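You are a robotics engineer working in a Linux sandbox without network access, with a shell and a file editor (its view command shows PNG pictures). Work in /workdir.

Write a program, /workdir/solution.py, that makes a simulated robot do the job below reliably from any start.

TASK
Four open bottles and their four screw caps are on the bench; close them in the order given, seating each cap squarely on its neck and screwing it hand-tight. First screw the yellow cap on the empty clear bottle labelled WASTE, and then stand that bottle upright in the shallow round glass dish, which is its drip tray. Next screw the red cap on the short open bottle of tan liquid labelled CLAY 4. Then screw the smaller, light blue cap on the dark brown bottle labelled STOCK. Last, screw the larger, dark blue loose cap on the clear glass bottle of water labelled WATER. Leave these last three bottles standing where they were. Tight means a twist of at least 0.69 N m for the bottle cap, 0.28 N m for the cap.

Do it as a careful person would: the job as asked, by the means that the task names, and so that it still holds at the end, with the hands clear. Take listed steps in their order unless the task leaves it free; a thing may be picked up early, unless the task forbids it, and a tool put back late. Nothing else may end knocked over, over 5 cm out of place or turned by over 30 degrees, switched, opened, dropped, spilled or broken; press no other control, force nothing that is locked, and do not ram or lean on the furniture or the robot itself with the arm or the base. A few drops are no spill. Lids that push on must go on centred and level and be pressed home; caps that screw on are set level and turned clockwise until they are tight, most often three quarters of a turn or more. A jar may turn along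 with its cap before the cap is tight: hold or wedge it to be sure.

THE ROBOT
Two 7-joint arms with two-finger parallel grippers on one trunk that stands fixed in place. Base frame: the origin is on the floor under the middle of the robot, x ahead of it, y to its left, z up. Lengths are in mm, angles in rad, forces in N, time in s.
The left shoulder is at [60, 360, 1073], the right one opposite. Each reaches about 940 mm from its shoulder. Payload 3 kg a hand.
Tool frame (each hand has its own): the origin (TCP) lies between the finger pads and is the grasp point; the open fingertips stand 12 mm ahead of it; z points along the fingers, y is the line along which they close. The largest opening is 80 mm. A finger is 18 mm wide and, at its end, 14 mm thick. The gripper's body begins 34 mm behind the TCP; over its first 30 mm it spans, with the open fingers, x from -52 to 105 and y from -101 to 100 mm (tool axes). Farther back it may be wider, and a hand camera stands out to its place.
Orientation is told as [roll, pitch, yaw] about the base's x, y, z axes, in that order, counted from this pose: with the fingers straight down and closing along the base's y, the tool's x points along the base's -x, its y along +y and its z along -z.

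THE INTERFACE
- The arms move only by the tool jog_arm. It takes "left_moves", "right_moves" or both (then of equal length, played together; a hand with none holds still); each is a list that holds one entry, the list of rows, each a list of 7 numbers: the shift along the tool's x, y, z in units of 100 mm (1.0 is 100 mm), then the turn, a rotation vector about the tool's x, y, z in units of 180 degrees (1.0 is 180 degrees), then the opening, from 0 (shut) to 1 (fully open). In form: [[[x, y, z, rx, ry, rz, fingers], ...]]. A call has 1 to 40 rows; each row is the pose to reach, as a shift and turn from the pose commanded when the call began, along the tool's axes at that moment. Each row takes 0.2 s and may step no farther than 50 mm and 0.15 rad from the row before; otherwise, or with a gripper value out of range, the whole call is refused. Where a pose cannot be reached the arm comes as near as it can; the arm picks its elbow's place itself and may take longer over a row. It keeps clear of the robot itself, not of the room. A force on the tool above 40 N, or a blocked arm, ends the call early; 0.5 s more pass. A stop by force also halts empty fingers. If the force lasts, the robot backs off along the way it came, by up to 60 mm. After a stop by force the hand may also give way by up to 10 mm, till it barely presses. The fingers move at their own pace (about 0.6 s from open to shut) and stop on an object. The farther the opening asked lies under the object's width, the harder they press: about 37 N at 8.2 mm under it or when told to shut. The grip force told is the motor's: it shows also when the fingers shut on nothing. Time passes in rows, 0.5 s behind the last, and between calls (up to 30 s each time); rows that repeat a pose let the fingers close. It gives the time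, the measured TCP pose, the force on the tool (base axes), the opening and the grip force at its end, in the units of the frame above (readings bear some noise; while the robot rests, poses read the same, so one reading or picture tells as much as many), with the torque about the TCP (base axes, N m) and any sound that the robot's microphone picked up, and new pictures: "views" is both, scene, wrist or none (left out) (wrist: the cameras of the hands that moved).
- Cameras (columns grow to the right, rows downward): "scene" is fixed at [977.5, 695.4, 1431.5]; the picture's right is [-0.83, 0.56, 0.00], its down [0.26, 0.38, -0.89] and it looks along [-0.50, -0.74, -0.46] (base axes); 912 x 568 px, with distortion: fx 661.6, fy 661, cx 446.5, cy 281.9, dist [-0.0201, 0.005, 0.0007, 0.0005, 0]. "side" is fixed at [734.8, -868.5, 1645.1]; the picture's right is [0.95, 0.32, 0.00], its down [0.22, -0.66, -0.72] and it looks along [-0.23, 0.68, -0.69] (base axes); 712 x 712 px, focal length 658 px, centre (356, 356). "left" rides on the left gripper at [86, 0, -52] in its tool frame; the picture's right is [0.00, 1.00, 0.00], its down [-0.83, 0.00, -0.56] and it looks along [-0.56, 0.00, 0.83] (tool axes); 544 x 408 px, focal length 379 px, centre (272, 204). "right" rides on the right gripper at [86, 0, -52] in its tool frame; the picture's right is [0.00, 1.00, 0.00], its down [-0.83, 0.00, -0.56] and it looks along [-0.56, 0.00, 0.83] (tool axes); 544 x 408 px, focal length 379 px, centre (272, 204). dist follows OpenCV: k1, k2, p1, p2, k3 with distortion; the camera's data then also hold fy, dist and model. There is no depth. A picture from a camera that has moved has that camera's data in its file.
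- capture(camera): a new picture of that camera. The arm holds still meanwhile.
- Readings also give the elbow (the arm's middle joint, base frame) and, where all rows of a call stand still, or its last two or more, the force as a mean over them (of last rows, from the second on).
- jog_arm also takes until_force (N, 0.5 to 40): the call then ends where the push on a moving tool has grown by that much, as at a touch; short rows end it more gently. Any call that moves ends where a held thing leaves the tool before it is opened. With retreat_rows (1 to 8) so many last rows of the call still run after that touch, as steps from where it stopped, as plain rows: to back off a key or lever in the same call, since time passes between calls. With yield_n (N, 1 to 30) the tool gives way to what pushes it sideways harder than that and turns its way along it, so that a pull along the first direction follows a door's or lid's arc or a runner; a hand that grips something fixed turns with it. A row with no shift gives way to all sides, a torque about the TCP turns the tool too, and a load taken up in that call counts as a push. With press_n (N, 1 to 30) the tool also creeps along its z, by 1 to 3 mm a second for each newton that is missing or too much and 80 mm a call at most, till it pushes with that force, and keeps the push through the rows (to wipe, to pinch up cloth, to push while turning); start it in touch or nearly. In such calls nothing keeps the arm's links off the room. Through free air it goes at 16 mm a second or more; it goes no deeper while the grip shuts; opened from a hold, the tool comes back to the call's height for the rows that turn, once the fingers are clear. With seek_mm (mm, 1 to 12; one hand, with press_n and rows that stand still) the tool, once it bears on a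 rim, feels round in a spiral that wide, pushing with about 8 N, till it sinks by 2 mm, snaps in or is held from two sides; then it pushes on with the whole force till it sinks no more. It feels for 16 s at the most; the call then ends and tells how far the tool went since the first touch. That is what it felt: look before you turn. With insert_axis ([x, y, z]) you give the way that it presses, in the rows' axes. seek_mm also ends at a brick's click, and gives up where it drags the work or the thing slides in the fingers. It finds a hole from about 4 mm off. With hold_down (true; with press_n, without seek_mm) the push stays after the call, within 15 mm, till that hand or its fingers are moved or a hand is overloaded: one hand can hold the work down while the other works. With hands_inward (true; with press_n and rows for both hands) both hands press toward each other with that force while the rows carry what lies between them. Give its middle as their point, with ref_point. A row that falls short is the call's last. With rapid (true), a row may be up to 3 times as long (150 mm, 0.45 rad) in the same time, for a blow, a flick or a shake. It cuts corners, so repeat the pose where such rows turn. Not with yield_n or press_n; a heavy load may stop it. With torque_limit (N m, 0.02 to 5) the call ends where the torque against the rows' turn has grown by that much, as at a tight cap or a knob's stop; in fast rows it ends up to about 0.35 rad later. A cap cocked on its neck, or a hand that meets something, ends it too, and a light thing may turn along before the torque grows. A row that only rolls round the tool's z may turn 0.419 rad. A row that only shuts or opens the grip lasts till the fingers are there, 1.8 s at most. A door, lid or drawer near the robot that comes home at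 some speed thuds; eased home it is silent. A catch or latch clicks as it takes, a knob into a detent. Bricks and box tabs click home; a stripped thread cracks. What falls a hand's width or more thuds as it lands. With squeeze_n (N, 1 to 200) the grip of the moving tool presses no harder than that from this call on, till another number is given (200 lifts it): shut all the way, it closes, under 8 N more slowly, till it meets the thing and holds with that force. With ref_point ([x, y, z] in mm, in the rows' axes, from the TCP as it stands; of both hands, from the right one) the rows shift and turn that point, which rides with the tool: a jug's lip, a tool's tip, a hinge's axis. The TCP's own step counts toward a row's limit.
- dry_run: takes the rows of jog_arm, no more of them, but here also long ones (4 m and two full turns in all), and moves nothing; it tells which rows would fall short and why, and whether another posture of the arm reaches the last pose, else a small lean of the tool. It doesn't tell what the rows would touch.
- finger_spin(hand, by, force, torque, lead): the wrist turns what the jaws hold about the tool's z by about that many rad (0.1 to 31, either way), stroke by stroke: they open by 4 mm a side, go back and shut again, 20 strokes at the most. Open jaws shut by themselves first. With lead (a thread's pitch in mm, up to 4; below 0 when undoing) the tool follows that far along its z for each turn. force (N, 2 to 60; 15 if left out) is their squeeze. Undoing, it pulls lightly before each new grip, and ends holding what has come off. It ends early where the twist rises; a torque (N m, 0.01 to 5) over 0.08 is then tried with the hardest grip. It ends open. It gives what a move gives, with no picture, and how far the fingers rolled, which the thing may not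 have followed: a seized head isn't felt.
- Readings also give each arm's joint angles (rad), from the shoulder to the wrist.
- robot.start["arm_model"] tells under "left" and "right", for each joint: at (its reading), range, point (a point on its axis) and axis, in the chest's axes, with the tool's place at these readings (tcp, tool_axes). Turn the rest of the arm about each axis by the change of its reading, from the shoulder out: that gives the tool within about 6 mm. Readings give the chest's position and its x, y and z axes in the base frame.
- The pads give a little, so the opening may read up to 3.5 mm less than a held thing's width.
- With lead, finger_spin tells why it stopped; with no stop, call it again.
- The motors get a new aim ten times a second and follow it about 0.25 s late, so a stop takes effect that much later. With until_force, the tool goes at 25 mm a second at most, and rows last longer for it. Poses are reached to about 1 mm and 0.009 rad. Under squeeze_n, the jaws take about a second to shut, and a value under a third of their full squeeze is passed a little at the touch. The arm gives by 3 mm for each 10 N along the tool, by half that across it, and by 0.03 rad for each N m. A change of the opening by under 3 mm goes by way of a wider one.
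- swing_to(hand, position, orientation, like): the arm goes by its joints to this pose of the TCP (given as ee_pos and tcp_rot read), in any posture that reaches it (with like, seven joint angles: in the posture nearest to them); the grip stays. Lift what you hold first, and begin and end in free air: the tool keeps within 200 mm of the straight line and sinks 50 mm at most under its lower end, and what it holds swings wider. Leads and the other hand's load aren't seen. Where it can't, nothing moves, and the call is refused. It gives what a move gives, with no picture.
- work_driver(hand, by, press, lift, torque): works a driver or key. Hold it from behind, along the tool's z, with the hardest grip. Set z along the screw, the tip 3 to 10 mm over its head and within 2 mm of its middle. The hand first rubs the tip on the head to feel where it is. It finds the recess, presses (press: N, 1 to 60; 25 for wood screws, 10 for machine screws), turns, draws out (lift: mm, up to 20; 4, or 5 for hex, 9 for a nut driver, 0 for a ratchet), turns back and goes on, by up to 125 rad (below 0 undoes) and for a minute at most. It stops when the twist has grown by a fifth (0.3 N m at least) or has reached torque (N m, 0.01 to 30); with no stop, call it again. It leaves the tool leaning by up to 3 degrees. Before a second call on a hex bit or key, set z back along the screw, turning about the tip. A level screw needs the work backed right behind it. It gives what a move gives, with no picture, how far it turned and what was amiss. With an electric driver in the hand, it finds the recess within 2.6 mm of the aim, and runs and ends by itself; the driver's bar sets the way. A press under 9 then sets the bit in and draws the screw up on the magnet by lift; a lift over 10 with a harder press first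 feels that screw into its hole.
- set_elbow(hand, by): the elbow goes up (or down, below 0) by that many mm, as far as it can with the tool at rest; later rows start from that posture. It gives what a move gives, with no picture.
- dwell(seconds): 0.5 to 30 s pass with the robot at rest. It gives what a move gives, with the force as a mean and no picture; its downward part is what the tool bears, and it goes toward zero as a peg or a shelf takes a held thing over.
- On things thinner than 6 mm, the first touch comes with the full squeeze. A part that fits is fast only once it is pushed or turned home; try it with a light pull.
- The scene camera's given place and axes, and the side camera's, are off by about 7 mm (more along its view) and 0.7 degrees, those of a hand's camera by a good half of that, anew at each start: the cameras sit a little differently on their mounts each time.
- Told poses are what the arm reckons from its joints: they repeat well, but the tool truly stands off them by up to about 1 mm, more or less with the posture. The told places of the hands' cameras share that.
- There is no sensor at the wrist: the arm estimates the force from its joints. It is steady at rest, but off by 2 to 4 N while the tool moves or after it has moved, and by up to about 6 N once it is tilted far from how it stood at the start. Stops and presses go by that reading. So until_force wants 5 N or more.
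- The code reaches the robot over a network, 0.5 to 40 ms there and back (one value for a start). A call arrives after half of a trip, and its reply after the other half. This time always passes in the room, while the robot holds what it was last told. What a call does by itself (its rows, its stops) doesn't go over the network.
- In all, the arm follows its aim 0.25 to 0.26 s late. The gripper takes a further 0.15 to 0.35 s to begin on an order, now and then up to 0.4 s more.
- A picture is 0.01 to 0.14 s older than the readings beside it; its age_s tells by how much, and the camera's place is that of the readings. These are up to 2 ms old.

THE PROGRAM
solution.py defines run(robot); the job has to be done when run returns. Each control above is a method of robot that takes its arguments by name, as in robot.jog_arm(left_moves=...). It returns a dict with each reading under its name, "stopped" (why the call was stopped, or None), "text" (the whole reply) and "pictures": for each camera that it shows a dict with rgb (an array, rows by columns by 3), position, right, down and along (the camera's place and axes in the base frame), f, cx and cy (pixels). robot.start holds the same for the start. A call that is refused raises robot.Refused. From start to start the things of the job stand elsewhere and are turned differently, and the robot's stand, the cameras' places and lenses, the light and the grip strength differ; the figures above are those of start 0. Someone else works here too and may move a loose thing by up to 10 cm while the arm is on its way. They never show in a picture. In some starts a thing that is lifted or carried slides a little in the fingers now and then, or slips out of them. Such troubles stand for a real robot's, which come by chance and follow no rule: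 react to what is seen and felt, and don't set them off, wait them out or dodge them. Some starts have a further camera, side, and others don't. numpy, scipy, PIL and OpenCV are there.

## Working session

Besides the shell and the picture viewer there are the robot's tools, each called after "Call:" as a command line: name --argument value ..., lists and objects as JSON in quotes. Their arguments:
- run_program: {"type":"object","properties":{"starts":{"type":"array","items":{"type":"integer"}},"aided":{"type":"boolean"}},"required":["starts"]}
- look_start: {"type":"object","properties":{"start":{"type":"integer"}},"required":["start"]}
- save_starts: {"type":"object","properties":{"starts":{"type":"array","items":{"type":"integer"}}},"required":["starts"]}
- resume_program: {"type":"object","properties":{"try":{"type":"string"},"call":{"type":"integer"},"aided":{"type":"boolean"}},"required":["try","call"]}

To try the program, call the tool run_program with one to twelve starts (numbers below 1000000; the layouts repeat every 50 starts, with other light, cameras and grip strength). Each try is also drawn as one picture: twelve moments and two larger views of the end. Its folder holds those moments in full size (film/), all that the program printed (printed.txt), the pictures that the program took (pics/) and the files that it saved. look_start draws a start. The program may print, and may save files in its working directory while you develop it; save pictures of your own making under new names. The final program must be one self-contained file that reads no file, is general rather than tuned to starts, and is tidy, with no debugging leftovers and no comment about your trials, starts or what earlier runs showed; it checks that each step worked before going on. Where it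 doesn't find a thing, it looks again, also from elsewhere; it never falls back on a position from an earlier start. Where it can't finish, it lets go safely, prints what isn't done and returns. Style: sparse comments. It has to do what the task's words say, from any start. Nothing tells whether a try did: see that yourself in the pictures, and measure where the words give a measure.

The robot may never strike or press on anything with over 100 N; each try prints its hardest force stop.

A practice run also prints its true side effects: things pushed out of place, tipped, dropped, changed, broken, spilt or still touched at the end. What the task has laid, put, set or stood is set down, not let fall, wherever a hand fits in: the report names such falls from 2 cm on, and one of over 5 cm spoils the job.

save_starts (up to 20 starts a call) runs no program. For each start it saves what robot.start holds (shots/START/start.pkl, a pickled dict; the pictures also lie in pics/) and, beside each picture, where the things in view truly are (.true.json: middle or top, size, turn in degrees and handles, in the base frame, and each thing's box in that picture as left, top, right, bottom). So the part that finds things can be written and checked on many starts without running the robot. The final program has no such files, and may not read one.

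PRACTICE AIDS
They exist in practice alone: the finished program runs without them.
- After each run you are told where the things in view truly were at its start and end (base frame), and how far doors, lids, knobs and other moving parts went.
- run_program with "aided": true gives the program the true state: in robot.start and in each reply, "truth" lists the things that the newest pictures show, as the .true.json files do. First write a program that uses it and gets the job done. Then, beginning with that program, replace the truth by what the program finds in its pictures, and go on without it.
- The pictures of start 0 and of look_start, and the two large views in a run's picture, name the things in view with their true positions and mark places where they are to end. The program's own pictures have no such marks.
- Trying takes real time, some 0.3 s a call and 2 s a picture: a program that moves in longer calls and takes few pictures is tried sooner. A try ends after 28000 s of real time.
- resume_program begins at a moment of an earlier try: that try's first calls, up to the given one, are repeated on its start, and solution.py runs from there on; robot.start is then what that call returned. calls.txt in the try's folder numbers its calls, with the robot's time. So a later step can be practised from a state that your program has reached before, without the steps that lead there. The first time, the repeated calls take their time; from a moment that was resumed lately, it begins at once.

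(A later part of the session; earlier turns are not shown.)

```bash
cd /workdir && cat src/p5_scene.py src/p6_job.py
```

```text
SURE = 0.45


class Scene:
    """Finds the things of the job with the hands' cameras and keeps their places up to date."""

    def __init__(self, arms):
        self.arms = arms
        self.named = {name: Thing(name) for name in KINDS}
        self.things = []
        self.bench = Bench()

    def centre(self):
        return np.mean([thing.xy for thing in self.things] or [(680.0, 0.0)], 0)

    def rest_pose(self, arm):
        x, y = self.centre()
        bearing = math.atan2(y, x) + arm.side * 0.55
        return arm.polar(bearing, 430), LOOKOUT, bearing, 0.0

    def parked(self, arm):
        return np.linalg.norm(arm.tcp - above(*self.rest_pose(arm)[:2])) < 60

    def park(self, arm):
        if arm.tool[2, 2] > -0.6:
            return arm.escape(*self.rest_pose(arm))
        try:
            if not self.parked(arm):
                arm.travel(*self.rest_pose(arm))
        except Trouble:
            arm.escape(*self.rest_pose(arm))

    def make_way(self, arm):
        for other in self.arms:
            if other is not arm:
                self.park(other)

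    def overlook(self, xy, variant=0, height=None):
        """A picture of the bench round xy; each variant is taken from elsewhere."""
        arms = sorted(self.arms, key=lambda arm: max(arm.range_to(xy), 780) + self.parked(arm))
        arm = arms[variant // 4 % 2] if arms[1].range_to(xy) < 850 else arms[0]
        offset, tilt = ((0.0, 0.12), (1.5, 0.12), (-1.5, 0.12), (3.0, 0.5))[variant % 4]
        offset, height = -arm.side * offset, height or LOOKOUT - (50 if variant else 0)
        eye, sight = np.array([CAMERA_PLACE, CAMERA_AXES[2]]) @ from_above(arm.bearing(xy) + offset, tilt).T
        place = xy - (eye - sight * (height + eye[2] - 35) / sight[2])[:2]
        bearing, reach = arm.bearing(place), np.clip(arm.range_to(place), 300 + 340 * tilt, 640 + 340 * tilt)
        self.make_way(arm)
        try:
            arm.travel(arm.polar(bearing, reach), height, bearing + offset, tilt)
        except Trouble:
            self.park(arm)
        return arm.look()

    def reachable(self, xy):
        return min(arm.range_to(xy) for arm in self.arms) < 880

    def on_bench(self, xy):
        return self.reachable(xy) and self.bench.top[self.bench.grid.index(xy)]

    def discover(self, names, views, least):
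        for name in names:
            thing = self.named[name]
            if thing not in self.things:
                xy, score = find(thing, views, self.things, self.reachable)
                if score > least:
                    thing.xy = xy
                    self.things.append(thing)

    def survey(self):
        """Looks over the bench, outward from what has been found, till all things are known."""
        mounts = [arm.mount for arm in self.arms]
        places = [np.array([x, y], float) for x in range(80, 881, 200) for y in range(-875, 876, 175)]
        places = [xy for xy in places if 400 < min(arm.range_to(xy) for arm in self.arms) < 850]
        batch, views = [np.array([680.0, y]) for y in (420, 240, 60, -60, -240, -440)], []
        for lap in range(7):
            fresh = [self.overlook(xy, lap // 4) for xy in batch]
            views += fresh
            self.things = []
            self.discover([name for name in KINDS if 'cap' in name], views, 0.2)
            calibrate(self.things, views, mounts)
            self.things = []
            self.discover(KINDS, views, SURE)
            for view in fresh[::-1]:
                self.discover(KINDS, [view], 0.6)
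            refine(self.things, views, self.things, (3, 2), mounts)
            if len(self.things) == len(KINDS):
                return self.study(views)
            places.sort(key=lambda xy: distance(xy, self.centre()) + 300 * min(
                sum(v.lookup(v.blocked, v.project(above(xy, 0)), 1) == 0 for v in views), 2))
            batch, places = sorted(places[:4], key=lambda xy: xy[1]), places[4:]
        raise Trouble('not found: ' + ', '.join(name for name in KINDS if self.named[name] not in self.things))

    def study(self, views):
        """Close looks from behind and from the side calibrate the cameras and map the bench."""
        close = []
        for arm in self.arms[::-1]:
            ranked = sorted(self.things, key=lambda t: 2 * arm.range_to(t.xy) - sum(a.range_to(t.xy) for a in self.arms))
            self.make_way(arm)
            for k, thing in enumerate(ranked[:5]):
                offset, height = ((1.5, 195), (3.1, 280), (3.1, 195), (2.6, 280), (3.4, 240))[k]
                arm.travel(thing.xy, height, arm.bearing(thing.xy) - arm.side * offset, 0.0)
                close.append(arm.look())
        calibrate(self.things, views + close, [arm.mount for arm in self.arms])
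        self.bench.learn(views + close, self.things)

    def confirm(self, thing, view, cover=0.3, span=6):
        """Tells whether a thing is about where it is thought to be, and corrects that place; None if out of view."""
        twin = thing.at(thing.xy)
        snap(twin, [view], self.things, span)
        refine([twin], [view], self.things, (4, 3, 2))
        covered, score = belief(twin, [view], self.things)
        if covered < cover:
            return None
        if score >= SURE:
            thing.xy = twin.xy
        return bool(score >= SURE)

    def shows_inside(self, bottle, dish, view):
        return bool(self.confirm(bottle, view) and self.confirm(dish, view, 0.15) and distance(bottle.xy, dish.xy) <= 9)

    def gauge(self, arm, view):
        """Measures how the load's cap sits in the fingers; tells whether it is still level and firmly held."""
        load = arm.load
        cap = load.cap or load
        middle = above(load.xy, load.top - cap.kind.height / 2)
        fits = [fit_cap(cap, middle - slide * UP, UP, [view], [0 * view.blocked]) for slide in range(0, 16, 3)]
        match, middle, axis = max(fits, key=lambda fit: fit[0])
        if match <= 0.2:
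            return False
        level = axis[2] > math.cos(0.06 if load.cap else 0.1)
        foot = middle - cap.kind.height / 2 * axis - load.cap_level * (UP if level else axis)
        load.xy, load.foot = foot[:2], foot[2] - BENCH
        arm.attach(load, UP if level else axis)
        return level and arm.tcp[2] - BENCH < load.top + 3

    def review(self, *places, span=330.0):
        """Checks the things round these places, and finds those again that have moved."""
        due = [t for t in self.things if min(distance(t.xy, xy) for xy in places) < span
               and not (t.fallen or t.occupied or any(t is arm.load for arm in self.arms))]
        due.sort(key=lambda thing: -distance(thing.xy, places[0]))
        looks = dict.fromkeys(due, 0)
        while due:
            sought = due[0]
            if looks[sought] > 8:
                raise Trouble(f'the {sought.name} is nowhere to be seen')
            group = np.array([t.xy for t in due if distance(t.xy, sought.xy) < (1 if looks[sought] else 330)])
            aside = 200 * heading(looks[sought] * math.pi / 2) * (looks[sought] > 4)
            view = self.overlook((group.min(0) + group.max(0)) / 2 + aside, max(looks[sought] - 1, 0))
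            looks[sought] += 1
            due = [thing for thing in due if not self.confirm(thing, view, 0.5)]
            due = [thing for thing in due if not self.trace(thing, view, 150 if looks[thing] < 3 else 600)]
            if not due:
                self.bench.learn([view], self.things)

    def trace(self, thing, view, span):
        xy, score = find(thing, [view], self.things, lambda xy: distance(xy, thing.xy) < span and self.on_bench(xy))
        if score > 0.6:
            thing.xy = xy
        return score > 0.6

    def seek_fallen(self, cap):
        """Finds a cap that has slipped out, however it lies; gives its middle and the way that its top points."""
        others = [thing for thing in self.things if thing is not cap]
        necks = [(t.xy, level) for t in others if t.kind.neck and not t.cap and distance(t.xy, cap.xy) < 90
                 for level in (t.kind.thread, t.top)]
        views = [self.overlook(cap.xy)]
        for look in (1, 3, 2, *range(4, 12)):
            views.append(self.overlook(cap.xy + 250 * heading(look * 0.75 * math.pi) * (look > 3), look))
            places = [(xy, 0.0) for some in (views[-4:], views[-1:]) for xy in candidates(cap, some, 4)
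                      if self.on_bench(xy)]
            match, middle, _ = find_fallen(cap, places + necks, views[-4:], others)
            if match > 0.13:
                close = [self.overlook(middle[:2], variant, CRUISE) for variant in (2, 0, 1, 3)]
                match, middle, axis = find_fallen(cap, [(middle[:2], 0.0)] + necks, close, others)
                if match > 0.25:
                    self.bench.learn(views + close, others + [cap.at(middle[:2])])
                    return middle, axis
        raise Trouble(f'the {cap.name} is nowhere to be seen')


# Cap, bottle, and the twist that counts as tight in N m.
PAIRS = [('yellow cap', 'WASTE bottle', 0.69), ('red cap', 'CLAY 4 bottle', 0.69),
         ('light blue cap', 'STOCK bottle', 0.28), ('dark blue cap', 'WATER bottle', 0.69)]
TWIST_MARGIN = 0.4
DISH_FLOOR = 4.0
DISH_LIFT = 32.0


def grip_width(thing):
    return 2 * thing.cylinders()[-1][0] - 2


def likeliest_offset(misses):
    """Where the neck most likely is, given the offsets at which the cap has met its rim."""
    offsets = np.mgrid[-4:4.1:0.25, -4:4.1:0.25].reshape(2, -1).T
    odds = 1 / (1 + dot(offsets, offsets) / 3) ** 3
    for miss in misses:
        odds *= 1 - np.exp(-dot(offsets - miss, offsets - miss) ** 2)
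    return offsets[odds.argmax()]


def surely_above(twists, least):
    """The more of the last readings agree, the less margin their mean needs."""
    return any(np.mean(twists[-n:]) > least + TWIST_MARGIN / math.sqrt(n) for n in range(1, len(twists) + 1))


class Job:
    def __init__(self, robot):
        readings = dict(robot.start)
        self.robot = robot
        self.arms = [Arm(robot, name, readings) for name in ('left', 'right')]
        self.scene = Scene(self.arms)
        self.planner = Planner(self.arms, self.scene.bench)
        self.homes = {}
        self.holding = None

    def plan(self, *left_out):
        return self.planner.without(self.scene.things, *left_out)

    def hover(self, arm, thing, yaw, tilt):
        """Brings the hand over a thing and measures its place from there."""
        self.scene.make_way(arm)
        height = max(thing.top + 55, 185)
        if arm.load:
            arm.go(self.plan(arm.load).ferry(arm, thing.xy, yaw, height), step=30)
        else:
            back = (height - thing.top + 20) * math.tan(0.28 - tilt) - 100
            arm.travel(thing.xy - max(back, 0) * heading(yaw), height, yaw, tilt)
        view = arm.look()
        if self.scene.confirm(thing, view) is False:
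            raise Trouble(f'the {thing.name} is no longer where it was')
        return view

    def grasp(self, arm, thing, yaw, tilt):
        self.hover(arm, thing, yaw, tilt)
        self.grip(arm, thing, above(thing.xy, thing.top - BITE))

    def grip(self, arm, thing, tcp, axis=UP):
        arm.opening = 72.0
        arm.climb(tcp[2] - BENCH, tcp, until_force=9)
        arm.shut(grip_width(thing))
        closing = arm.tool[:2, 1]
        thing.xy = thing.xy + closing * (closing @ (arm.tcp[:2] - thing.xy))
        arm.attach(thing, axis)

    def set_down(self, arm):
        arm.land(0.0)
        arm.load.foot = 0.0
        self.let_go(arm)

    def let_go(self, arm):
        arm.open(72.0)
        if arm.tcp[2] < BENCH + 180:
            arm.climb(185, step=25)

    def lay_aside(self, arm, suits=lambda cap: True, near=None):
        """Puts the cap in the hand on a roomy spot from which it can be taken anew."""
        cap, tilt = arm.load, np.clip(arm.level_tilt(), *STEEPEST)
        for xy in self.plan(cap).spots(cap, cap.xy if near is None else near, 3):
            laid = Thing(cap.name, xy)
            yaw = self.plan(cap).grip_yaw(arm, laid, tilt)
            if yaw is not None and suits(laid):
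                self.scene.make_way(arm)
                arm.travel(xy, 185, yaw, tilt)
                arm.climb(cap.kind.height + 35, xy, until_force=9)
                return self.set_down(arm)
        raise Trouble(f'there is no room to lay the {cap.name} down')

    def retrieve(self, cap, bottle):
        """Sees to it that a cap that has slipped out is upright again, on the bench or on its neck."""
        for _ in range(5):
            middle, axis = self.scene.seek_fallen(cap)
            upper = axis if axis[2] > -0.3 else -axis
            foot = middle - cap.kind.height / 2 * upper
            cap.xy, cap.foot = foot[:2], foot[2] - BENCH
            on_neck = distance(cap.xy, bottle.xy) < 4 and cap.foot < bottle.kind.thread + 5
            if axis[2] > 0.985 and (cap.foot < 7 or on_neck):
                cap.fallen = False
                return
            tcp = middle + axis * axis[2] * (cap.kind.height / 2 - BITE)
            grip = self.plan(cap).fallen_grip(tcp, upper)
            if not grip:
                self.make_room(cap)
                continue
            arm, yaw, tilt = grip
            self.scene.make_way(arm)
            arm.travel(tcp, 205, yaw, tilt)
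            self.grip(arm, cap, tcp, upper)
            arm.climb(185, step=25)
            if axis @ arm.tool[:, 2] > 0.8:
                arm = self.turn_over(arm)
            self.lay_aside(arm, near=middle[:2])
        raise Trouble(f'the {cap.name} does not come to lie upright')

    def turn_over(self, giver):
        """Passes a cap that is held by its open end to the other hand, which takes it by its top."""
        cap, taker = giver.load, next(arm for arm in self.arms if arm is not giver)
        tool = from_side(-giver.side * math.pi / 2) @ Rot.from_euler('y', giver.level_tilt()).as_matrix()
        facing = from_side(giver.side * math.pi / 2) @ Rot.from_euler('z', taker.side * math.pi / 2).as_matrix()
        ahead = facing[:, 2]
        self.scene.park(giver)
        giver.swing((above((560, 0), LOOKOUT), tool))
        tcp = above(cap.xy, cap.foot) + BITE * ahead
        taker.open()
        taker.swing((tcp - 80 * ahead, facing))
        try:
            taker.go([(tcp, facing)], step=15, until_force=9)
            taker.shut(grip_width(cap))
            giver.open()
            foot = tcp + (cap.kind.height - BITE) * ahead
            cap.xy, cap.foot = foot[:2], foot[2] - BENCH
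            taker.attach(cap, -ahead)
        finally:
            if not taker.load:
                taker.open()
            giver.go(giver.shifted(110 * ahead), step=25)
        self.scene.park(giver)
        self.scene.park(taker)
        return taker

    def hand_on(self, cap, bottle):
        """Moves a cap to where the arm that reaches its bottle can take it."""
        for tilt in TILTS:
            for arm in self.arms:
                yaw = self.plan(cap).grip_yaw(arm, cap, tilt)
                if yaw is not None:
                    self.grasp(arm, cap, yaw, tilt)
                    return self.lay_aside(arm, lambda laid: self.planner.capping(laid, bottle, self.scene.things),
                                          bottle.xy)
        self.make_room(cap)

    def make_room(self, cap):
        """Moves a bottle aside that keeps the hands from a cap."""
        bottles = [t for t in self.scene.things if t.kind.neck and distance(t.xy, cap.xy) < 145]
        for bottle in sorted(bottles, key=lambda bottle: distance(bottle.xy, cap.xy)):
            planner = self.plan(bottle)
            for xy in [xy for xy in planner.spots(bottle, bottle.xy, 3) if distance(xy, cap.xy) > 165][:30]:
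                route = planner.route(bottle, xy, self.arms)
                if route and route.lift < 100:
                    return self.carry(bottle, route)
        raise Trouble(f'no hand fits round the {cap.name}')

    def put_on(self, cap, bottle):
        """Sets a cap on its bottle and starts it on the thread."""
        if bottle.cap:
            return
        self.scene.review(bottle.xy, cap.xy)
        self.empty_hands()
        if cap.fallen:
            self.retrieve(cap, bottle)
        if cap.foot > 50:
            return self.start_in_place(cap, bottle)
        plan = self.planner.capping(cap, bottle, self.scene.things)
        if not plan:
            self.hand_on(cap, bottle)
            raise Trouble(f'no arm reaches both the {cap.name} and the {bottle.name}')
        yaw, stroke = plan
        self.grasp(stroke.arm, cap, yaw, stroke.tilt)
        self.seat(stroke, cap, bottle)
        self.start_thread(stroke, cap, bottle)

    def start_in_place(self, cap, bottle):
        stroke = self.plan(cap, bottle).best_stroke(self.arms, bottle.xy, bottle.kind.height)
        if not stroke:
            raise Trouble(f'no hand fits round the {cap.name}')
        self.grasp(stroke.arm, cap, stroke.first, stroke.tilt)
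        stroke.arm.touch_down(8)
        self.start_thread(stroke, cap, bottle)

    def seat(self, stroke, cap, bottle):
        """Lowers the cap over the neck; where it meets the rim, tries a little to the side."""
        arm, rim, thread = stroke.arm, bottle.top, bottle.kind.thread
        for tries in (9, 14, 20):
            if not self.scene.gauge(arm, self.hover(arm, bottle, stroke.first, stroke.tilt)):
                raise Trouble(f'the {cap.name} has slid in the fingers')
            arm.go(arm.shifted(np.r_[bottle.xy - cap.xy, rim + 14 - cap.foot]), until_force=9)
            arm.follow(arm.shifted(np.r_[bottle.xy - cap.xy, -9.0]), step=3.0, until_force=6)
            misses = []
            while len(misses) < tries:
                arm.follow(arm.shifted(np.r_[bottle.xy + likeliest_offset(misses) - cap.xy, 0.0]))
                if not arm.touch_down(cap.foot - thread + 10):
                    raise Trouble(f'the {bottle.name} is no longer under its cap')
                if cap.foot < rim - 7:
                    if cap.foot > thread + 2:
                        arm.touch_down(cap.foot - thread + 4, 9)
                    return
                misses.append(cap.xy - bottle.xy)
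                arm.follow(arm.shifted(4.0 * UP))
        raise Trouble(f'the {cap.name} does not go over the neck')

    def start_thread(self, stroke, cap, bottle):
        """Gives the cap its first turn, pressing the bottle to the bench."""
        arm, due = stroke.arm, FIRST_TURN
        bottle.xy, bottle.cap, bottle.cap_level = cap.xy, cap, bottle.kind.thread - PITCH * due / (2 * math.pi)
        self.scene.things.remove(cap)
        arm.load = None
        while True:
            angle = min(due, stroke.first - stroke.last)
            arm.follow(arm.shifted(-14 * SPRING * UP), step=1.5)
            if arm.screw(bottle.xy, angle):
                break
            arm.follow(arm.shifted((arm.tcp - arm.aim[0]) * UP))
            due -= angle
            if due < 0.35:
                break
            arm.open(72.0)
            arm.screw(bottle.xy, -angle, pitch=0.0)
            arm.shut(grip_width(cap))
        self.let_go(arm)

    def carry(self, bottle, route, dish=None):
        """Takes a bottle by its head along a route, low over the bench."""
        arm = route.arm
        self.grasp(arm, bottle, arm.bearing(bottle.xy) + route.offset, route.tilt)
        self.homes.setdefault(bottle, (bottle.xy, arm))
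        height = arm.tcp[2] - BENCH - bottle.foot + route.lift
        way = [arm.within_reach(arm.bearing(xy), arm.range_to(xy), height, route.offset, route.tilt)
               for xy in route.path]
        arm.climb(height, step=8)
        arm.go(way, step=15)
        if route.lift > DISH_LIFT:
            arm.climb(height - route.lift + DISH_LIFT, route.path[-1], until_force=9)
        view = arm.look()
        if bottle.cap:
            self.scene.gauge(arm, view)
        if not dish:
            arm.follow(arm.shifted(np.r_[route.path[-1] - bottle.xy, 0.0]), step=5)
            return self.set_down(arm)
        if self.scene.confirm(dish, view, 0.15) is not False:
            arm.follow(arm.shifted(np.r_[dish.xy - bottle.xy, 0.0]), step=5)
            if arm.land(DISH_FLOOR):
                bottle.foot = DISH_FLOOR
                return self.let_go(arm)
        arm.go(way[::-1], step=15)
        arm.climb(height - route.lift + DISH_LIFT, route.path[0], until_force=9)
        raise Trouble('the dish is no longer where it was')

    def tighten(self, bottle, least):
        """One hand holds the bottle while the other turns its cap home."""
        self.scene.review(bottle.xy, span=400)
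        hold, stroke = self.plan(bottle).tightening(bottle, bottle.xy) or self.move_into_the_clear(bottle)
        self.planner.tried.append((bottle.xy, hold.azimuth))
        self.take_hold(bottle, hold)
        self.turn_home(bottle, hold.arm, stroke, least)
        self.scene.park(stroke.arm)
        self.release_hold()
        self.planner.tried.clear()

    def move_into_the_clear(self, bottle):
        planner = self.plan(bottle)
        for xy in planner.spots(bottle, bottle.xy)[:400]:
            plan = planner.tightening(bottle, xy)
            route = plan and planner.route(bottle, xy, self.arms)
            if route:
                self.carry(bottle, route)
                return plan
        raise Trouble(f'the hands find no room round the {bottle.name}')

    def take_hold(self, bottle, hold):
        arm, way = hold.arm, hold_way(bottle.xy, hold)
        self.scene.make_way(arm)
        self.scene.park(arm)
        arm.open()
        self.holding = arm, way
        arm.swing(way[0], hold.posture[0])
        arm.go(way[1:2])
        if not self.scene.confirm(bottle.at(bottle.xy), arm.look(), 0.15):
            raise Trouble(f'the {bottle.name} is no longer where it was')
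        arm.go(way[2:5], until_force=10)
        arm.go(way[5:], step=8, until_force=10)
        arm.shut(2 * bottle.kind.body[1][0])
        closing = arm.tool[:2, 1]
        bottle.xy = bottle.xy + closing * (closing @ (arm.tcp[:2] - bottle.xy))

    def release_hold(self):
        arm, way = self.holding
        arm.open()
        reached = int(np.argmin([np.linalg.norm(p - arm.tcp) for p, _ in way[:5]]))
        if reached == 4:
            arm.go(way[4:5], step=10)
        arm.go(way[reached::-1], step=25)
        self.scene.park(arm)
        self.holding = None

    def turn_home(self, bottle, holder, stroke, least):
        """Long strokes till the twist rises, then small steps till both hands feel that it is tight."""
        def felt():
            return (arm.twist(axis) - holder.twist(axis)) / 2

        arm, axis = stroke.arm, bottle.xy
        arm.travel(axis, bottle.top + 55, stroke.first, stroke.tilt)
        arm.opening = 72.0
        arm.climb(bottle.top - BITE, axis, until_force=9)
        first, span = arm.station()[3], stroke.first - stroke.last
        idle, twists, total, wary = [], [], 0.0, 0
        while total < 3 * math.pi:
            idle.append(felt())
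            arm.shut(grip_width(bottle))
            arm.follow([arm.aim], rest=3)
            idle.append(felt())
            turned = 0.0
            while turned < span - 0.03 and not surely_above(twists, least):
                if wary:
                    if arm.screw(axis, 0.045, rest=2):
                        raise Trouble(f'the hand met something while turning the {bottle.cap.name}')
                    wary -= 1
                elif arm.screw(axis, span - turned, 0.06, torque_limit=0.35):
                    wary = 3
                turned = first - arm.station()[3]
                twists.append(felt() - np.mean(idle))
                wary = 3 if twists[-1] > 0.2 else wary
            total += turned
            arm.open(72.0)
            if surely_above(twists, least):
                bottle.cap_level = bottle.kind.thread - PITCH
                return self.let_go(arm)
            arm.screw(axis, -turned, pitch=0.0)
        raise Trouble(f'the {bottle.cap.name} does not get tight')

    def put_back(self, bottle):
        """Brings a bottle that was moved aside home, if possible with the same arm, which undoes its turn too."""
        self.scene.review(bottle.xy, span=20)
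        home, arm = self.homes.get(bottle, (bottle.xy, None))
        if distance(home, bottle.xy) > 12:
            self.scene.review(bottle.xy, home, span=250)
            planner = self.plan(bottle)
            routes = [planner.route(bottle, home, arms) for arms in ([arm], self.arms)]
            if not any(routes):
                raise Trouble(f'the way back is blocked for the {bottle.name}')
            route = min(filter(None, routes), key=lambda route: route.lift > 100)
            self.carry(bottle, route)
            if not self.scene.confirm(bottle, route.arm.look()) or distance(home, bottle.xy) > 12:
                raise Trouble(f'the {bottle.name} does not stand where it was')
        self.homes.pop(bottle, None)

    def stand_in_dish(self, bottle, dish):
        self.scene.review(bottle.xy, span=20)
        if distance(bottle.xy, dish.xy) > 9:
            dish.occupied = False
            self.scene.review(dish.xy, bottle.xy, (dish.xy + bottle.xy) / 2, span=250)
            route = self.plan(bottle, dish).route(bottle, dish.xy, self.arms, DISH_LIFT)
            if not route:
                raise Trouble(f'no arm can carry the {bottle.name} to the dish')
            self.carry(bottle, route, dish)
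            dish.occupied = self.scene.shows_inside(bottle, dish, route.arm.look())
        views = (self.scene.overlook(dish.xy, variant, CRUISE) for variant in range(4))
        dish.occupied = dish.occupied or any(self.scene.shows_inside(bottle, dish, view) for view in views)
        if not dish.occupied:
            self.scene.review(dish.xy, span=20)
            raise Trouble(f'the {bottle.name} is not seen to stand in the dish')

    def recover(self):
        """Frees the hands; a cap that is being carried stays in its hand."""
        for arm in self.arms:
            if self.holding and self.holding[0] is arm:
                continue
            if arm.load and arm.load.kind.neck:
                self.set_down(arm)
            elif not arm.load:
                self.let_go(arm)
            self.scene.park(arm)
        if self.holding:
            self.release_hold()

    def attempt(self, step, *arguments, tries=6):
        """Runs a step till it works; gives what went wrong last, or None."""
        fault = None
        for _ in range(tries):
            try:
                if fault:
                    self.recover()
                step(*arguments)
                return None
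            except (Trouble, self.robot.Refused) as error:
                fault = error
        return fault

    def empty_hands(self):
        for arm in self.arms:
            if arm.load:
                self.lay_aside(arm)

    def withdraw(self):
        self.recover()
        self.empty_hands()
        self.recover()

    def placing(self, bottle):
        if bottle.name == 'WASTE bottle':
            return f'stand the {bottle.name} in the dish', self.stand_in_dish, bottle, self.scene.named['dish']
        return f'leave the {bottle.name} where it was', self.put_back, bottle

    def steps(self):
        named = self.scene.named
        yield 'find the things', self.scene.survey
        for cap, bottle, least in PAIRS:
            yield f'put the {cap} on the {bottle}', self.put_on, named[cap], named[bottle]
            yield f'tighten the {cap}', self.tighten, named[bottle], least
            yield self.placing(named[bottle])
        for _, bottle, _ in PAIRS[:-1]:
            yield f'check the place of the {bottle}', *self.placing(named[bottle])[1:]


def run(robot):
    job = Job(robot)
    steps = list(job.steps())
    while steps:
        fault = job.attempt(*steps[0][1:])
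        if fault:
            print(f'Stopped: {fault}.')
            break
        steps.pop(0)
    job.attempt(job.withdraw, tries=2)
    print('Not done: ' + '; '.join(step[0] for step in steps) if steps else 'All four bottles are closed.')
```

```bash
cd /workdir && cat src/p2_kin.py src/p3_plan.py
```

```text
def twist_between(a, b, axis):
    return np.arctan2(dot(np.cross(a, b), axis), dot(a, b) - dot(a, axis) * dot(b, axis))


class Chain:
    """Kinematics of one arm, from the model that the robot tells."""

    def __init__(self, model, start):
        chest = np.array(start['chest axes']).T
        origin = np.array(start['chest position'])
        self.at = np.array(model['at'])
        self.lo, self.hi = np.array(model['range']).T
        self.point = np.array(model['point']) @ chest.T + origin
        self.axis = unit(np.array(model['axis']) @ chest.T)
        self.tcp = chest @ model['tcp'] + origin
        self.tool = chest @ np.array(model['tool_axes']).T
        P, A = self.point, self.axis
        self.shoulder = P[0]
        upper, fore = P[3] - P[0], P[4] - P[3]
        self.upper, self.fore = np.linalg.norm(upper), np.linalg.norm(fore)
        self.upper_skew = math.acos(abs(unit(upper) @ A[2]))
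        self.fore_skew = math.acos(abs(unit(fore) @ A[4]))
        self.wrist = self.tool.T @ (P[5] - self.tcp)
        self.a6, self.a7 = self.tool.T @ A[5], self.tool.T @ A[6]
        self.sign = np.sign([upper @ A[2], np.cross(upper, fore) @ A[3], fore @ A[4]])
        self.zero = self.at - self.twists(list(A), self.tool[:, 0])

    @staticmethod
    def twists(axes, tool_x):
        a = [np.array([0.0, 1.0, 0.0])] + axes + [tool_x]
        return np.stack([twist_between(a[i], a[i + 2], a[i + 1]) for i in range(7)], -1)

    def forward(self, q):
        R, t, points, axes = np.eye(3), np.zeros(3), [], []
        for p, a, d in zip(self.point, self.axis, np.asarray(q) - self.at):
            points.append(R @ p + t)
            axes.append(R @ a)
            turn = Rot.from_rotvec(a * d).as_matrix()
            t = t + R @ (p - turn @ p)
            R = R @ turn
        return R @ self.tcp + t, R @ self.tool, np.array(points), np.array(axes)

    def postures(self, p, R, n=60):
        """All sampled joint solutions for a tool pose, each with its margin to the limits."""
        q7 = np.linspace(self.lo[6], self.hi[6], n)
        back = Rot.from_rotvec(np.outer(self.at[6] - q7, self.a7))
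        wrist = p + back.apply(self.wrist) @ R.T
        a6 = back.apply(self.a6) @ R.T
        line = wrist - self.shoulder
        d = np.linalg.norm(line, axis=1)
        line = line / d[:, None]
        at_wrist = np.arccos(np.clip((d * d + self.fore ** 2 - self.upper ** 2) / (2 * d * self.fore), -1, 1))
        at_shoulder = np.arccos(np.clip((d * d + self.upper ** 2 - self.fore ** 2) / (2 * d * self.upper), -1, 1))
        e1 = unit(line - dot(line, a6)[:, None] * a6)
        e2 = np.cross(a6, e1)
        c = np.cos(at_wrist + self.fore_skew) / np.maximum(dot(line, e1), 1e-6)
        ok = np.tile((c < 1) & (d < self.upper + self.fore), 2)
        s = np.sqrt(np.maximum(1 - c * c, 0))
        a5 = np.concatenate([c[:, None] * e1 + k * s[:, None] * e2 for k in (1, -1)])[ok]
        line, a6 = np.tile(line, (2, 1))[ok], np.tile(a6, (2, 1))[ok]
        lean = np.tile(at_shoulder + self.upper_skew, 2)[ok, None]
        side = -unit(a5 - dot(a5, line)[:, None] * line)
        a3 = np.cos(lean) * line + np.sin(lean) * side
        a4 = np.cross(side, line)
        a1 = np.broadcast_to(self.axis[0], a3.shape)
        a7 = np.broadcast_to(R @ self.a7, a3.shape)
        a2 = unit(np.cross(a1, a3))
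        s3, s4, s5 = self.sign
        q = np.concatenate([self.twists([a1, k * a2, s3 * a3, s4 * a4, s5 * a5, a6, a7], R[:, 0]) for k in (1, -1)])
        mid = (self.lo + self.hi) / 2
        q = mid + wrap(q + self.zero - mid)
        margin = np.minimum(q - self.lo, self.hi - q).min(1) if len(q) else np.zeros(0)
        return q[margin > 0], margin[margin > 0]

    def balls(self, q):
        """Spheres (centres, radii) that cover the elbow, the upper arm, the forearm and the wrist."""
        tcp, tool, points, axes = self.forward(q)
        elbow, wrist = points[3], points[4]
        start = wrist - dot(wrist - elbow, axes[4]) * axes[4]
        centres = [elbow, (elbow + self.shoulder) / 2, *np.linspace(start, wrist, 5)[1:],
                   wrist + 70 * axes[5], wrist - 70 * axes[5], tcp - 215 * tool[:, 2], tcp - 150 * tool[:, 2]]
        return np.array(centres), np.array([95, 75, 75, 75, 75, 60, 55, 55, 58, 50])


def box_points(x, y, z, pitch=8):
    axes = [np.linspace(a, b, int((b - a) / pitch) + 2) for a, b in (x, y, z)]
    points = np.stack(np.meshgrid(*axes, indexing='ij'), -1)
    shell = np.ones(points.shape[:3], bool)
    shell[1:-1, 1:-1, 1:-1] = False
    return points[shell]


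CAMERA_PLACE = np.array([86.0, 0.0, -52.0])
CAMERA_AXES = np.array([[0.83, 0, 0.56], [0, 1, 0], [-0.56, 0, 0.83]])
PALM = np.concatenate([
    box_points((-20, 20), (-102, 102), (-55, -34)),
    box_points((-26, 26), (-104, 104), (-125, -55), 13),
    box_points((-33, 33), (-93, 93), (-152, -112), 14),
    box_points((-52, -28), (-17, 17), (-82, -45), 5),
    box_points((-13, 13), (-13, 13), (-13, 13), 4) @ CAMERA_AXES + [94, 0, -65],
    np.linspace((30, 0, -88), (80, 0, -68), 8),
    [(45 * math.cos(a), 45 * math.sin(a), z) for a in np.arange(0, 6.28, 0.314) for z in range(-260, -109, 15)]])
FINGER = np.concatenate([box_points((-9.5, 9.5), (0, 15), (-7, 12)), box_points((-10, 10), (4, 22), (-20, -7)),
                         box_points((-11, 11), (10, 27), (-34, -20))])

OPEN = 80.0
BITE = 7.0
FIRST_TURN = math.radians(120)
HOLD_SHORT = 5.0
YAW_STEP = math.radians(10)
TILTS = np.radians([0, -10, 10, -20, 20, -28, 28])
STEEPEST = np.radians([-33, 45])
WRIST_REACH = (215.0, 703.0)

Stroke = namedtuple('Stroke', 'arm tilt first last')
Hold = namedtuple('Hold', 'arm azimuth height standoff posture')
Route = namedtuple('Route', 'arm tilt offset lift path')


def hand_points(tcp, tool, opening=OPEN):
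    finger = FINGER + [0, opening / 2, 0]
    return tcp + np.concatenate([PALM, finger, finger * [1, -1, 1]]) @ tool.T


def from_above(yaw, tilt=0.0):
    return Rot.from_euler('xyz', [0, tilt, yaw]).as_matrix() @ TOOL_DOWN


def from_side(azimuth):
    ahead = np.r_[heading(azimuth), 0]
    return np.stack([UP, np.cross(ahead, UP), ahead], 1)


def hold_pose(xy, hold, back=HOLD_SHORT, height=None):
    return above(xy - back * heading(hold.azimuth), height or hold.height), from_side(hold.azimuth)


def hold_way(xy, hold):
    """The poses of a holding hand: high up, where it sees the bottle, down beside it, round it."""
    stations = [(90, 300), (90, 220), (hold.standoff, 205), (hold.standoff, 130), (hold.standoff, hold.height)]
    return [hold_pose(xy, hold, *station) for station in stations] + [hold_pose(xy, hold)]


def longest_run(flags):
    edges = np.flatnonzero(np.diff(np.r_[0, np.asarray(flags, int), 0])).reshape(-1, 2)
    return max(edges, key=lambda run: run[1] - run[0], default=(0, 0))


class Planner:
    """Chooses grips, holds and routes that keep clear of the things and of the bench's other gear."""

    def __init__(self, arms, bench):
        self.arms, self.bench = arms, bench
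        self.obstacles, self.tried = [], []

    def without(self, things, *left_out):
        self.obstacles = [t for t in things if t.name not in [x.name for x in left_out]]
        return self

    def gaps(self, points):
        gap = points[:, 2] - BENCH - self.bench.height[self.bench.grid.index(points)]
        for thing in self.obstacles:
            radial = np.hypot(points[:, 0] - thing.xy[0], points[:, 1] - thing.xy[1])
            for radius, top in thing.cylinders():
                gap = np.minimum(gap, np.maximum(radial - radius, points[:, 2] - BENCH - top))
        return gap

    def clear(self, tcp, tool, opening=OPEN, margin=3.5):
        return self.gaps(hand_points(tcp, tool, opening)).min() >= margin

    def stroke(self, arm, xy, height, tilt, hold=None):
        """The longest clockwise sweep of a hand that grips from above."""
        yaws = arm.bearing(xy) + arm.yaw_offsets()
        tcp = above(xy, height)
        if hold:
            other = cKDTree(hand_points(*hold_pose(xy, hold)))
            centres, radii = hold.arm.chain.balls(hold.posture[-1])

        def free(yaw):
            tool = from_above(yaw, tilt)
            if not (arm.reaches(tcp, tool) and arm.reaches(tcp + 45 * UP, tool, 8) and self.clear(tcp, tool, 72)):
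                return False
            if not hold:
                return True
            posture = arm.natural(tcp, tool)
            if posture is None or other.query(hand_points(tcp, tool), distance_upper_bound=9)[0].min() < 8:
                return False
            own, sizes = arm.chain.balls(posture)
            return (np.linalg.norm(own[:, None] - centres, axis=2) - sizes[:, None] - radii).min() > 25

        start, end = longest_run([free(yaw) for yaw in yaws])
        return Stroke(arm, tilt, yaws[end - 1], yaws[start]) if end > start else None

    def best_stroke(self, arms, xy, height, hold=None, least=0.6):
        best, best_worth = None, -math.inf
        for tilt in TILTS:
            if best_worth >= 2.0 - 4 * abs(tilt):
                break
            for arm in arms:
                stroke = self.stroke(arm, xy, height, tilt, hold)
                if stroke and stroke.first - stroke.last >= least:
                    worth = min(stroke.first - stroke.last, 2.0) - 4 * abs(tilt)
                    if worth > best_worth:
                        best, best_worth = stroke, worth
        return best

    def grip_yaw(self, arm, thing, tilt):
        """The handiest yaw for taking a thing from above, or None."""
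        tcp = above(thing.xy, thing.top - BITE)
        worth = {}
        for offset in arm.yaw_offsets():
            yaw = arm.bearing(thing.xy) + offset
            tool = from_above(yaw, tilt)
            if arm.reaches(tcp, tool) and arm.reaches(above(thing.xy, 160), tool, 8):
                points = hand_points(tcp, tool, 72)
                gaps = self.gaps(points)
                if gaps.min() >= 3.5 and (abs(tilt) < 0.5 or arm.at_ease(tcp, tool)):
                    worth[yaw] = gaps[gaps < points[:, 2] - BENCH].min(initial=20) - abs(offset)
        return max(worth, key=worth.get, default=None)

    def capping(self, cap, bottle, things):
        """The yaw for taking a cap and the stroke for starting it on the bottle, or None."""
        height = bottle.kind.height
        for tilt in TILTS:
            for arm in sorted(self.arms, key=lambda arm: max(arm.range_to(cap.xy), arm.range_to(bottle.xy))):
                yaw = self.without(things, cap).grip_yaw(arm, cap, tilt)
                stroke = yaw is not None and self.without(things, cap, bottle).stroke(arm, bottle.xy, height, tilt)
                if stroke and stroke.first - stroke.last > 0.8:
                    first = max(arm.bearing(bottle.xy) + FIRST_TURN / 2, stroke.last + FIRST_TURN)
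                    return yaw, stroke._replace(first=min(first, stroke.first))
        return None

    def holds(self, arm, xy):
        """Level grips round a bottle's body, the roomiest first."""
        found = []
        for azimuth in arm.bearing(xy) + np.radians(np.arange(-100, 101, 8)):
            if any(distance(xy, place) < 30 and abs(azimuth - angle) < 0.2 for place, angle in self.tried):
                continue
            for height in (58.0, 68.0):
                hold = Hold(arm, azimuth, height, 0, None)
                tcp, tool = hold_pose(xy, hold)
                if distance(tcp - 207 * tool[:, 2], arm.chain.shoulder) > WRIST_REACH[1]:
                    break
                room = []
                for back in (HOLD_SHORT, 22, 40, 58):
                    points = hand_points(*hold_pose(xy, hold, back))
                    gaps = self.gaps(points)
                    if gaps.min() < 4.5:
                        break
                    room.append(gaps[gaps < points[:, 2] - BENCH].min(initial=25))
                    hold = hold._replace(standoff=back)
                if len(room) < 2:
                    continue
                postures, margin = self.hold_postures(xy, hold)
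                if margin > 0.15:
                    worth = min(room) / 25 + hold.standoff / 58 + 2 * min(margin, 0.5)
                    found.append((worth, hold._replace(posture=postures)))
                break
        return [hold for _, hold in sorted(found, key=lambda pair: -pair[0])]

    def hold_postures(self, xy, hold):
        """Joint angles on the way down and in, and their least margin to the limits."""
        chain, other = hold.arm.chain, next(arm for arm in self.arms if arm is not hold.arm)
        options = [chain.postures(*pose, 120) for pose in hold_way(xy, hold)]
        best = (None, 0.0)
        if not all(len(q) for q, _ in options):
            return best
        for q, margin in sorted(zip(*options[-1]), key=lambda pair: abs(pair[0][2]))[:8]:
            postures = [q]
            for others, margins in options[-2::-1]:
                steps = np.linalg.norm(others - postures[0], axis=1)
                k = steps.argmin()
                margin = min(margin, margins[k]) if steps[k] < 0.7 else 0
                postures.insert(0, others[k])
            margin = min(margin, q[3] - 0.6, q[5]) - 0.1 * abs(q[2])
            if margin > best[1]:
                centres, radii = chain.balls(q)
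                apart = min(other.range_to(centre) - radius for centre, radius in zip(centres, radii)) > 130
                if apart and centres[0, 2] > BENCH + 200 and (self.gaps(centres) - radii)[:-2].min() > 12:
                    best = (postures, margin)
        return best

    def tightening(self, bottle, xy):
        """A hold for one hand and a stroke for the other, with the bottle at xy."""
        height = bottle.top - BITE
        for turner in sorted(self.arms, key=lambda arm: arm.range_to(xy)):
            holder = next(arm for arm in self.arms if arm is not turner)
            if turner.range_to(xy) > 890:
                continue
            for hold in self.holds(holder, xy)[:4]:
                stroke = self.best_stroke([turner], xy, height, hold)
                if stroke:
                    return hold, stroke
        return None

    def room(self, thing, lift=0.0):
        """For each cell, the gap round a thing whose foot is there at this height."""
        grid = self.bench.grid
        gap = grid.cell * ndimage.distance_transform_edt(self.bench.top & (self.bench.height <= max(lift - 8, 0)))
        gap -= grid.cell / 2
        for other in self.obstacles:
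            if other.top > lift - 8:
                gap = np.minimum(gap, np.linalg.norm(grid.xy - other.xy, axis=2) - other.kind.radius)
        return gap - thing.kind.radius

    def spots(self, thing, near, spacing=2):
        """Roomy places on the bare bench, nearest first."""
        grid = self.bench.grid
        places = grid.xy[::spacing, ::spacing][self.room(thing)[::spacing, ::spacing] > 25]
        return places[np.argsort(np.linalg.norm(places - near, axis=1))]

    def path(self, start, goal, room, risky=False):
        """A short way through the cells with room, which prefers wide gaps and shuns risky cells."""
        grid = self.bench.grid
        toll = np.where(room > 4, 1 + (np.maximum(32 - room, 0) / 9) ** 2 + 4 * risky, math.inf)
        first, last = (tuple(int(i) for i in grid.index(np.asarray(p))) for p in (start, goal))
        for i, j in (first, last):
            patch = toll[i - 1:i + 2, j - 1:j + 2]
            patch[:] = np.minimum(patch, 30)
        queue, came = [(0.0, first, None)], {}
        while queue and last not in came:
            cost, cell, parent = heapq.heappop(queue)
            if cell in came:
                continue
            came[cell] = parent
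            for di, dj in ((1, 0), (0, 1), (-1, 0), (0, -1), (1, 1), (1, -1), (-1, 1), (-1, -1)):
                to = (cell[0] + di, cell[1] + dj)
                if to not in came and 0 <= to[0] < grid.shape[0] and 0 <= to[1] < grid.shape[1] and toll[to] < 99:
                    heapq.heappush(queue, (cost + math.hypot(di, dj) * toll[to], to, cell))
        if last not in came:
            return None
        cells = [last]
        while came[cells[-1]]:
            cells.append(came[cells[-1]])
        path = np.array([start] + [grid.xy[c] for c in cells[-2:0:-1]] + [goal])
        for _ in range(3):
            path[1:-1] = (path[:-2] + 2 * path[1:-1] + path[2:]) / 4
        return path

    def route(self, thing, goal, arms, least_lift=17.0):
        """How one of the arms can carry a thing to the goal, as low and as upright as may be."""
        height = thing.top - BITE
        width = 2 * thing.cylinders()[-1][0]
        for lift in (least_lift, 46.0, 165.0):
            room = self.room(thing, lift)
            for tilt in TILTS:
                for arm in arms:
                    ranges = np.linalg.norm(self.bench.grid.xy - arm.chain.shoulder[:2], axis=2)
                    ends = [arm.range_to(thing.xy), arm.range_to(goal)]
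                    path = None
                    for offset in sorted(arm.yaw_offsets(), key=abs):
                        poses = [(above(xy, height), from_above(arm.bearing(xy) + offset, tilt))
                                 for xy in (thing.xy, goal)]
                        if not all(arm.reaches(p, R) and arm.reaches(p + max(lift, 45) * UP, R, 8)
                                   and self.clear(p, R, 72) for p, R in poses):
                            continue
                        if path is None:
                            span = (ranges < max(*ends, 740) + 5) & (ranges > min(*ends, 430) - 5)
                            path = self.path(thing.xy, goal, np.where(span, room, 0), self.room(thing) < 0)
                        if path is None:
                            break
                        if all(self.clear(above(xy, height + lift), from_above(arm.bearing(xy) + offset, tilt), width)
                               for xy in path):
                            return Route(arm, tilt, offset, lift, path)
        return None

    def ferry(self, arm, goal, yaw, height):
        """Poses that bring the cap in the hand to the goal over bare bench, no higher than need be."""
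        cap = arm.load
        _, _, level, offset, tilt = arm.station()
        path = self.path(arm.tcp[:2], goal, np.maximum(self.room(cap) - 15, 5))
        turn = yaw - arm.bearing(goal) - offset
        shares = np.linspace(0, 1, len(path) + int(abs(turn) / 0.2))
        path = np.transpose([np.interp(shares, np.linspace(0, 1, len(path)), part) for part in path.T])
        rim = box_points((-28, 28), (-28, 28), (-27, -26))
        level, stops = level + 22, []
        for xy, offset in zip(path, offset + turn * shares):
            while level < max(height, 195):
                tcp, tool = above(xy, level), from_above(arm.bearing(xy) + offset, tilt)
                if self.clear(tcp, tool, arm.width, 14) and self.gaps(tcp + rim).min() > 14:
                    break
                level += 10
            stops.append((xy, offset, level))
        stops.append((goal, offset, height))
        return [arm.within_reach(arm.bearing(xy), arm.range_to(xy), pair[1][2], offset, tilt)
                for pair in zip(stops, stops[1:]) for xy, offset, _ in pair]

    def fallen_grip(self, tcp, axis):
        """Arm, yaw and tilt for taking a cap across its axis and as squarely as may be, or None."""
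        worth = {}
        for arm in self.arms:
            offsets = arm.yaw_offsets()
            if abs(axis[2]) < 0.99:
                first = (math.atan2(axis[1], axis[0]) - arm.bearing(tcp) - offsets[0]) % math.pi
                offsets = np.arange(offsets[0] + first, offsets[-1], math.pi)
            for offset in offsets:
                yaw = arm.bearing(tcp) + offset
                for tilt in np.r_[TILTS, STEEPEST]:
                    tool = from_above(yaw, tilt)
                    if arm.reaches(tcp + 60 * UP, tool) and self.clear(tcp, tool, 72) and arm.at_ease(tcp, tool):
                        worth[arm, yaw, tilt] = -tool[:, 2] @ axis - abs(offset) / 200 - arm.range_to(tcp) / 8000
        return max(worth, key=worth.get, default=None)
```

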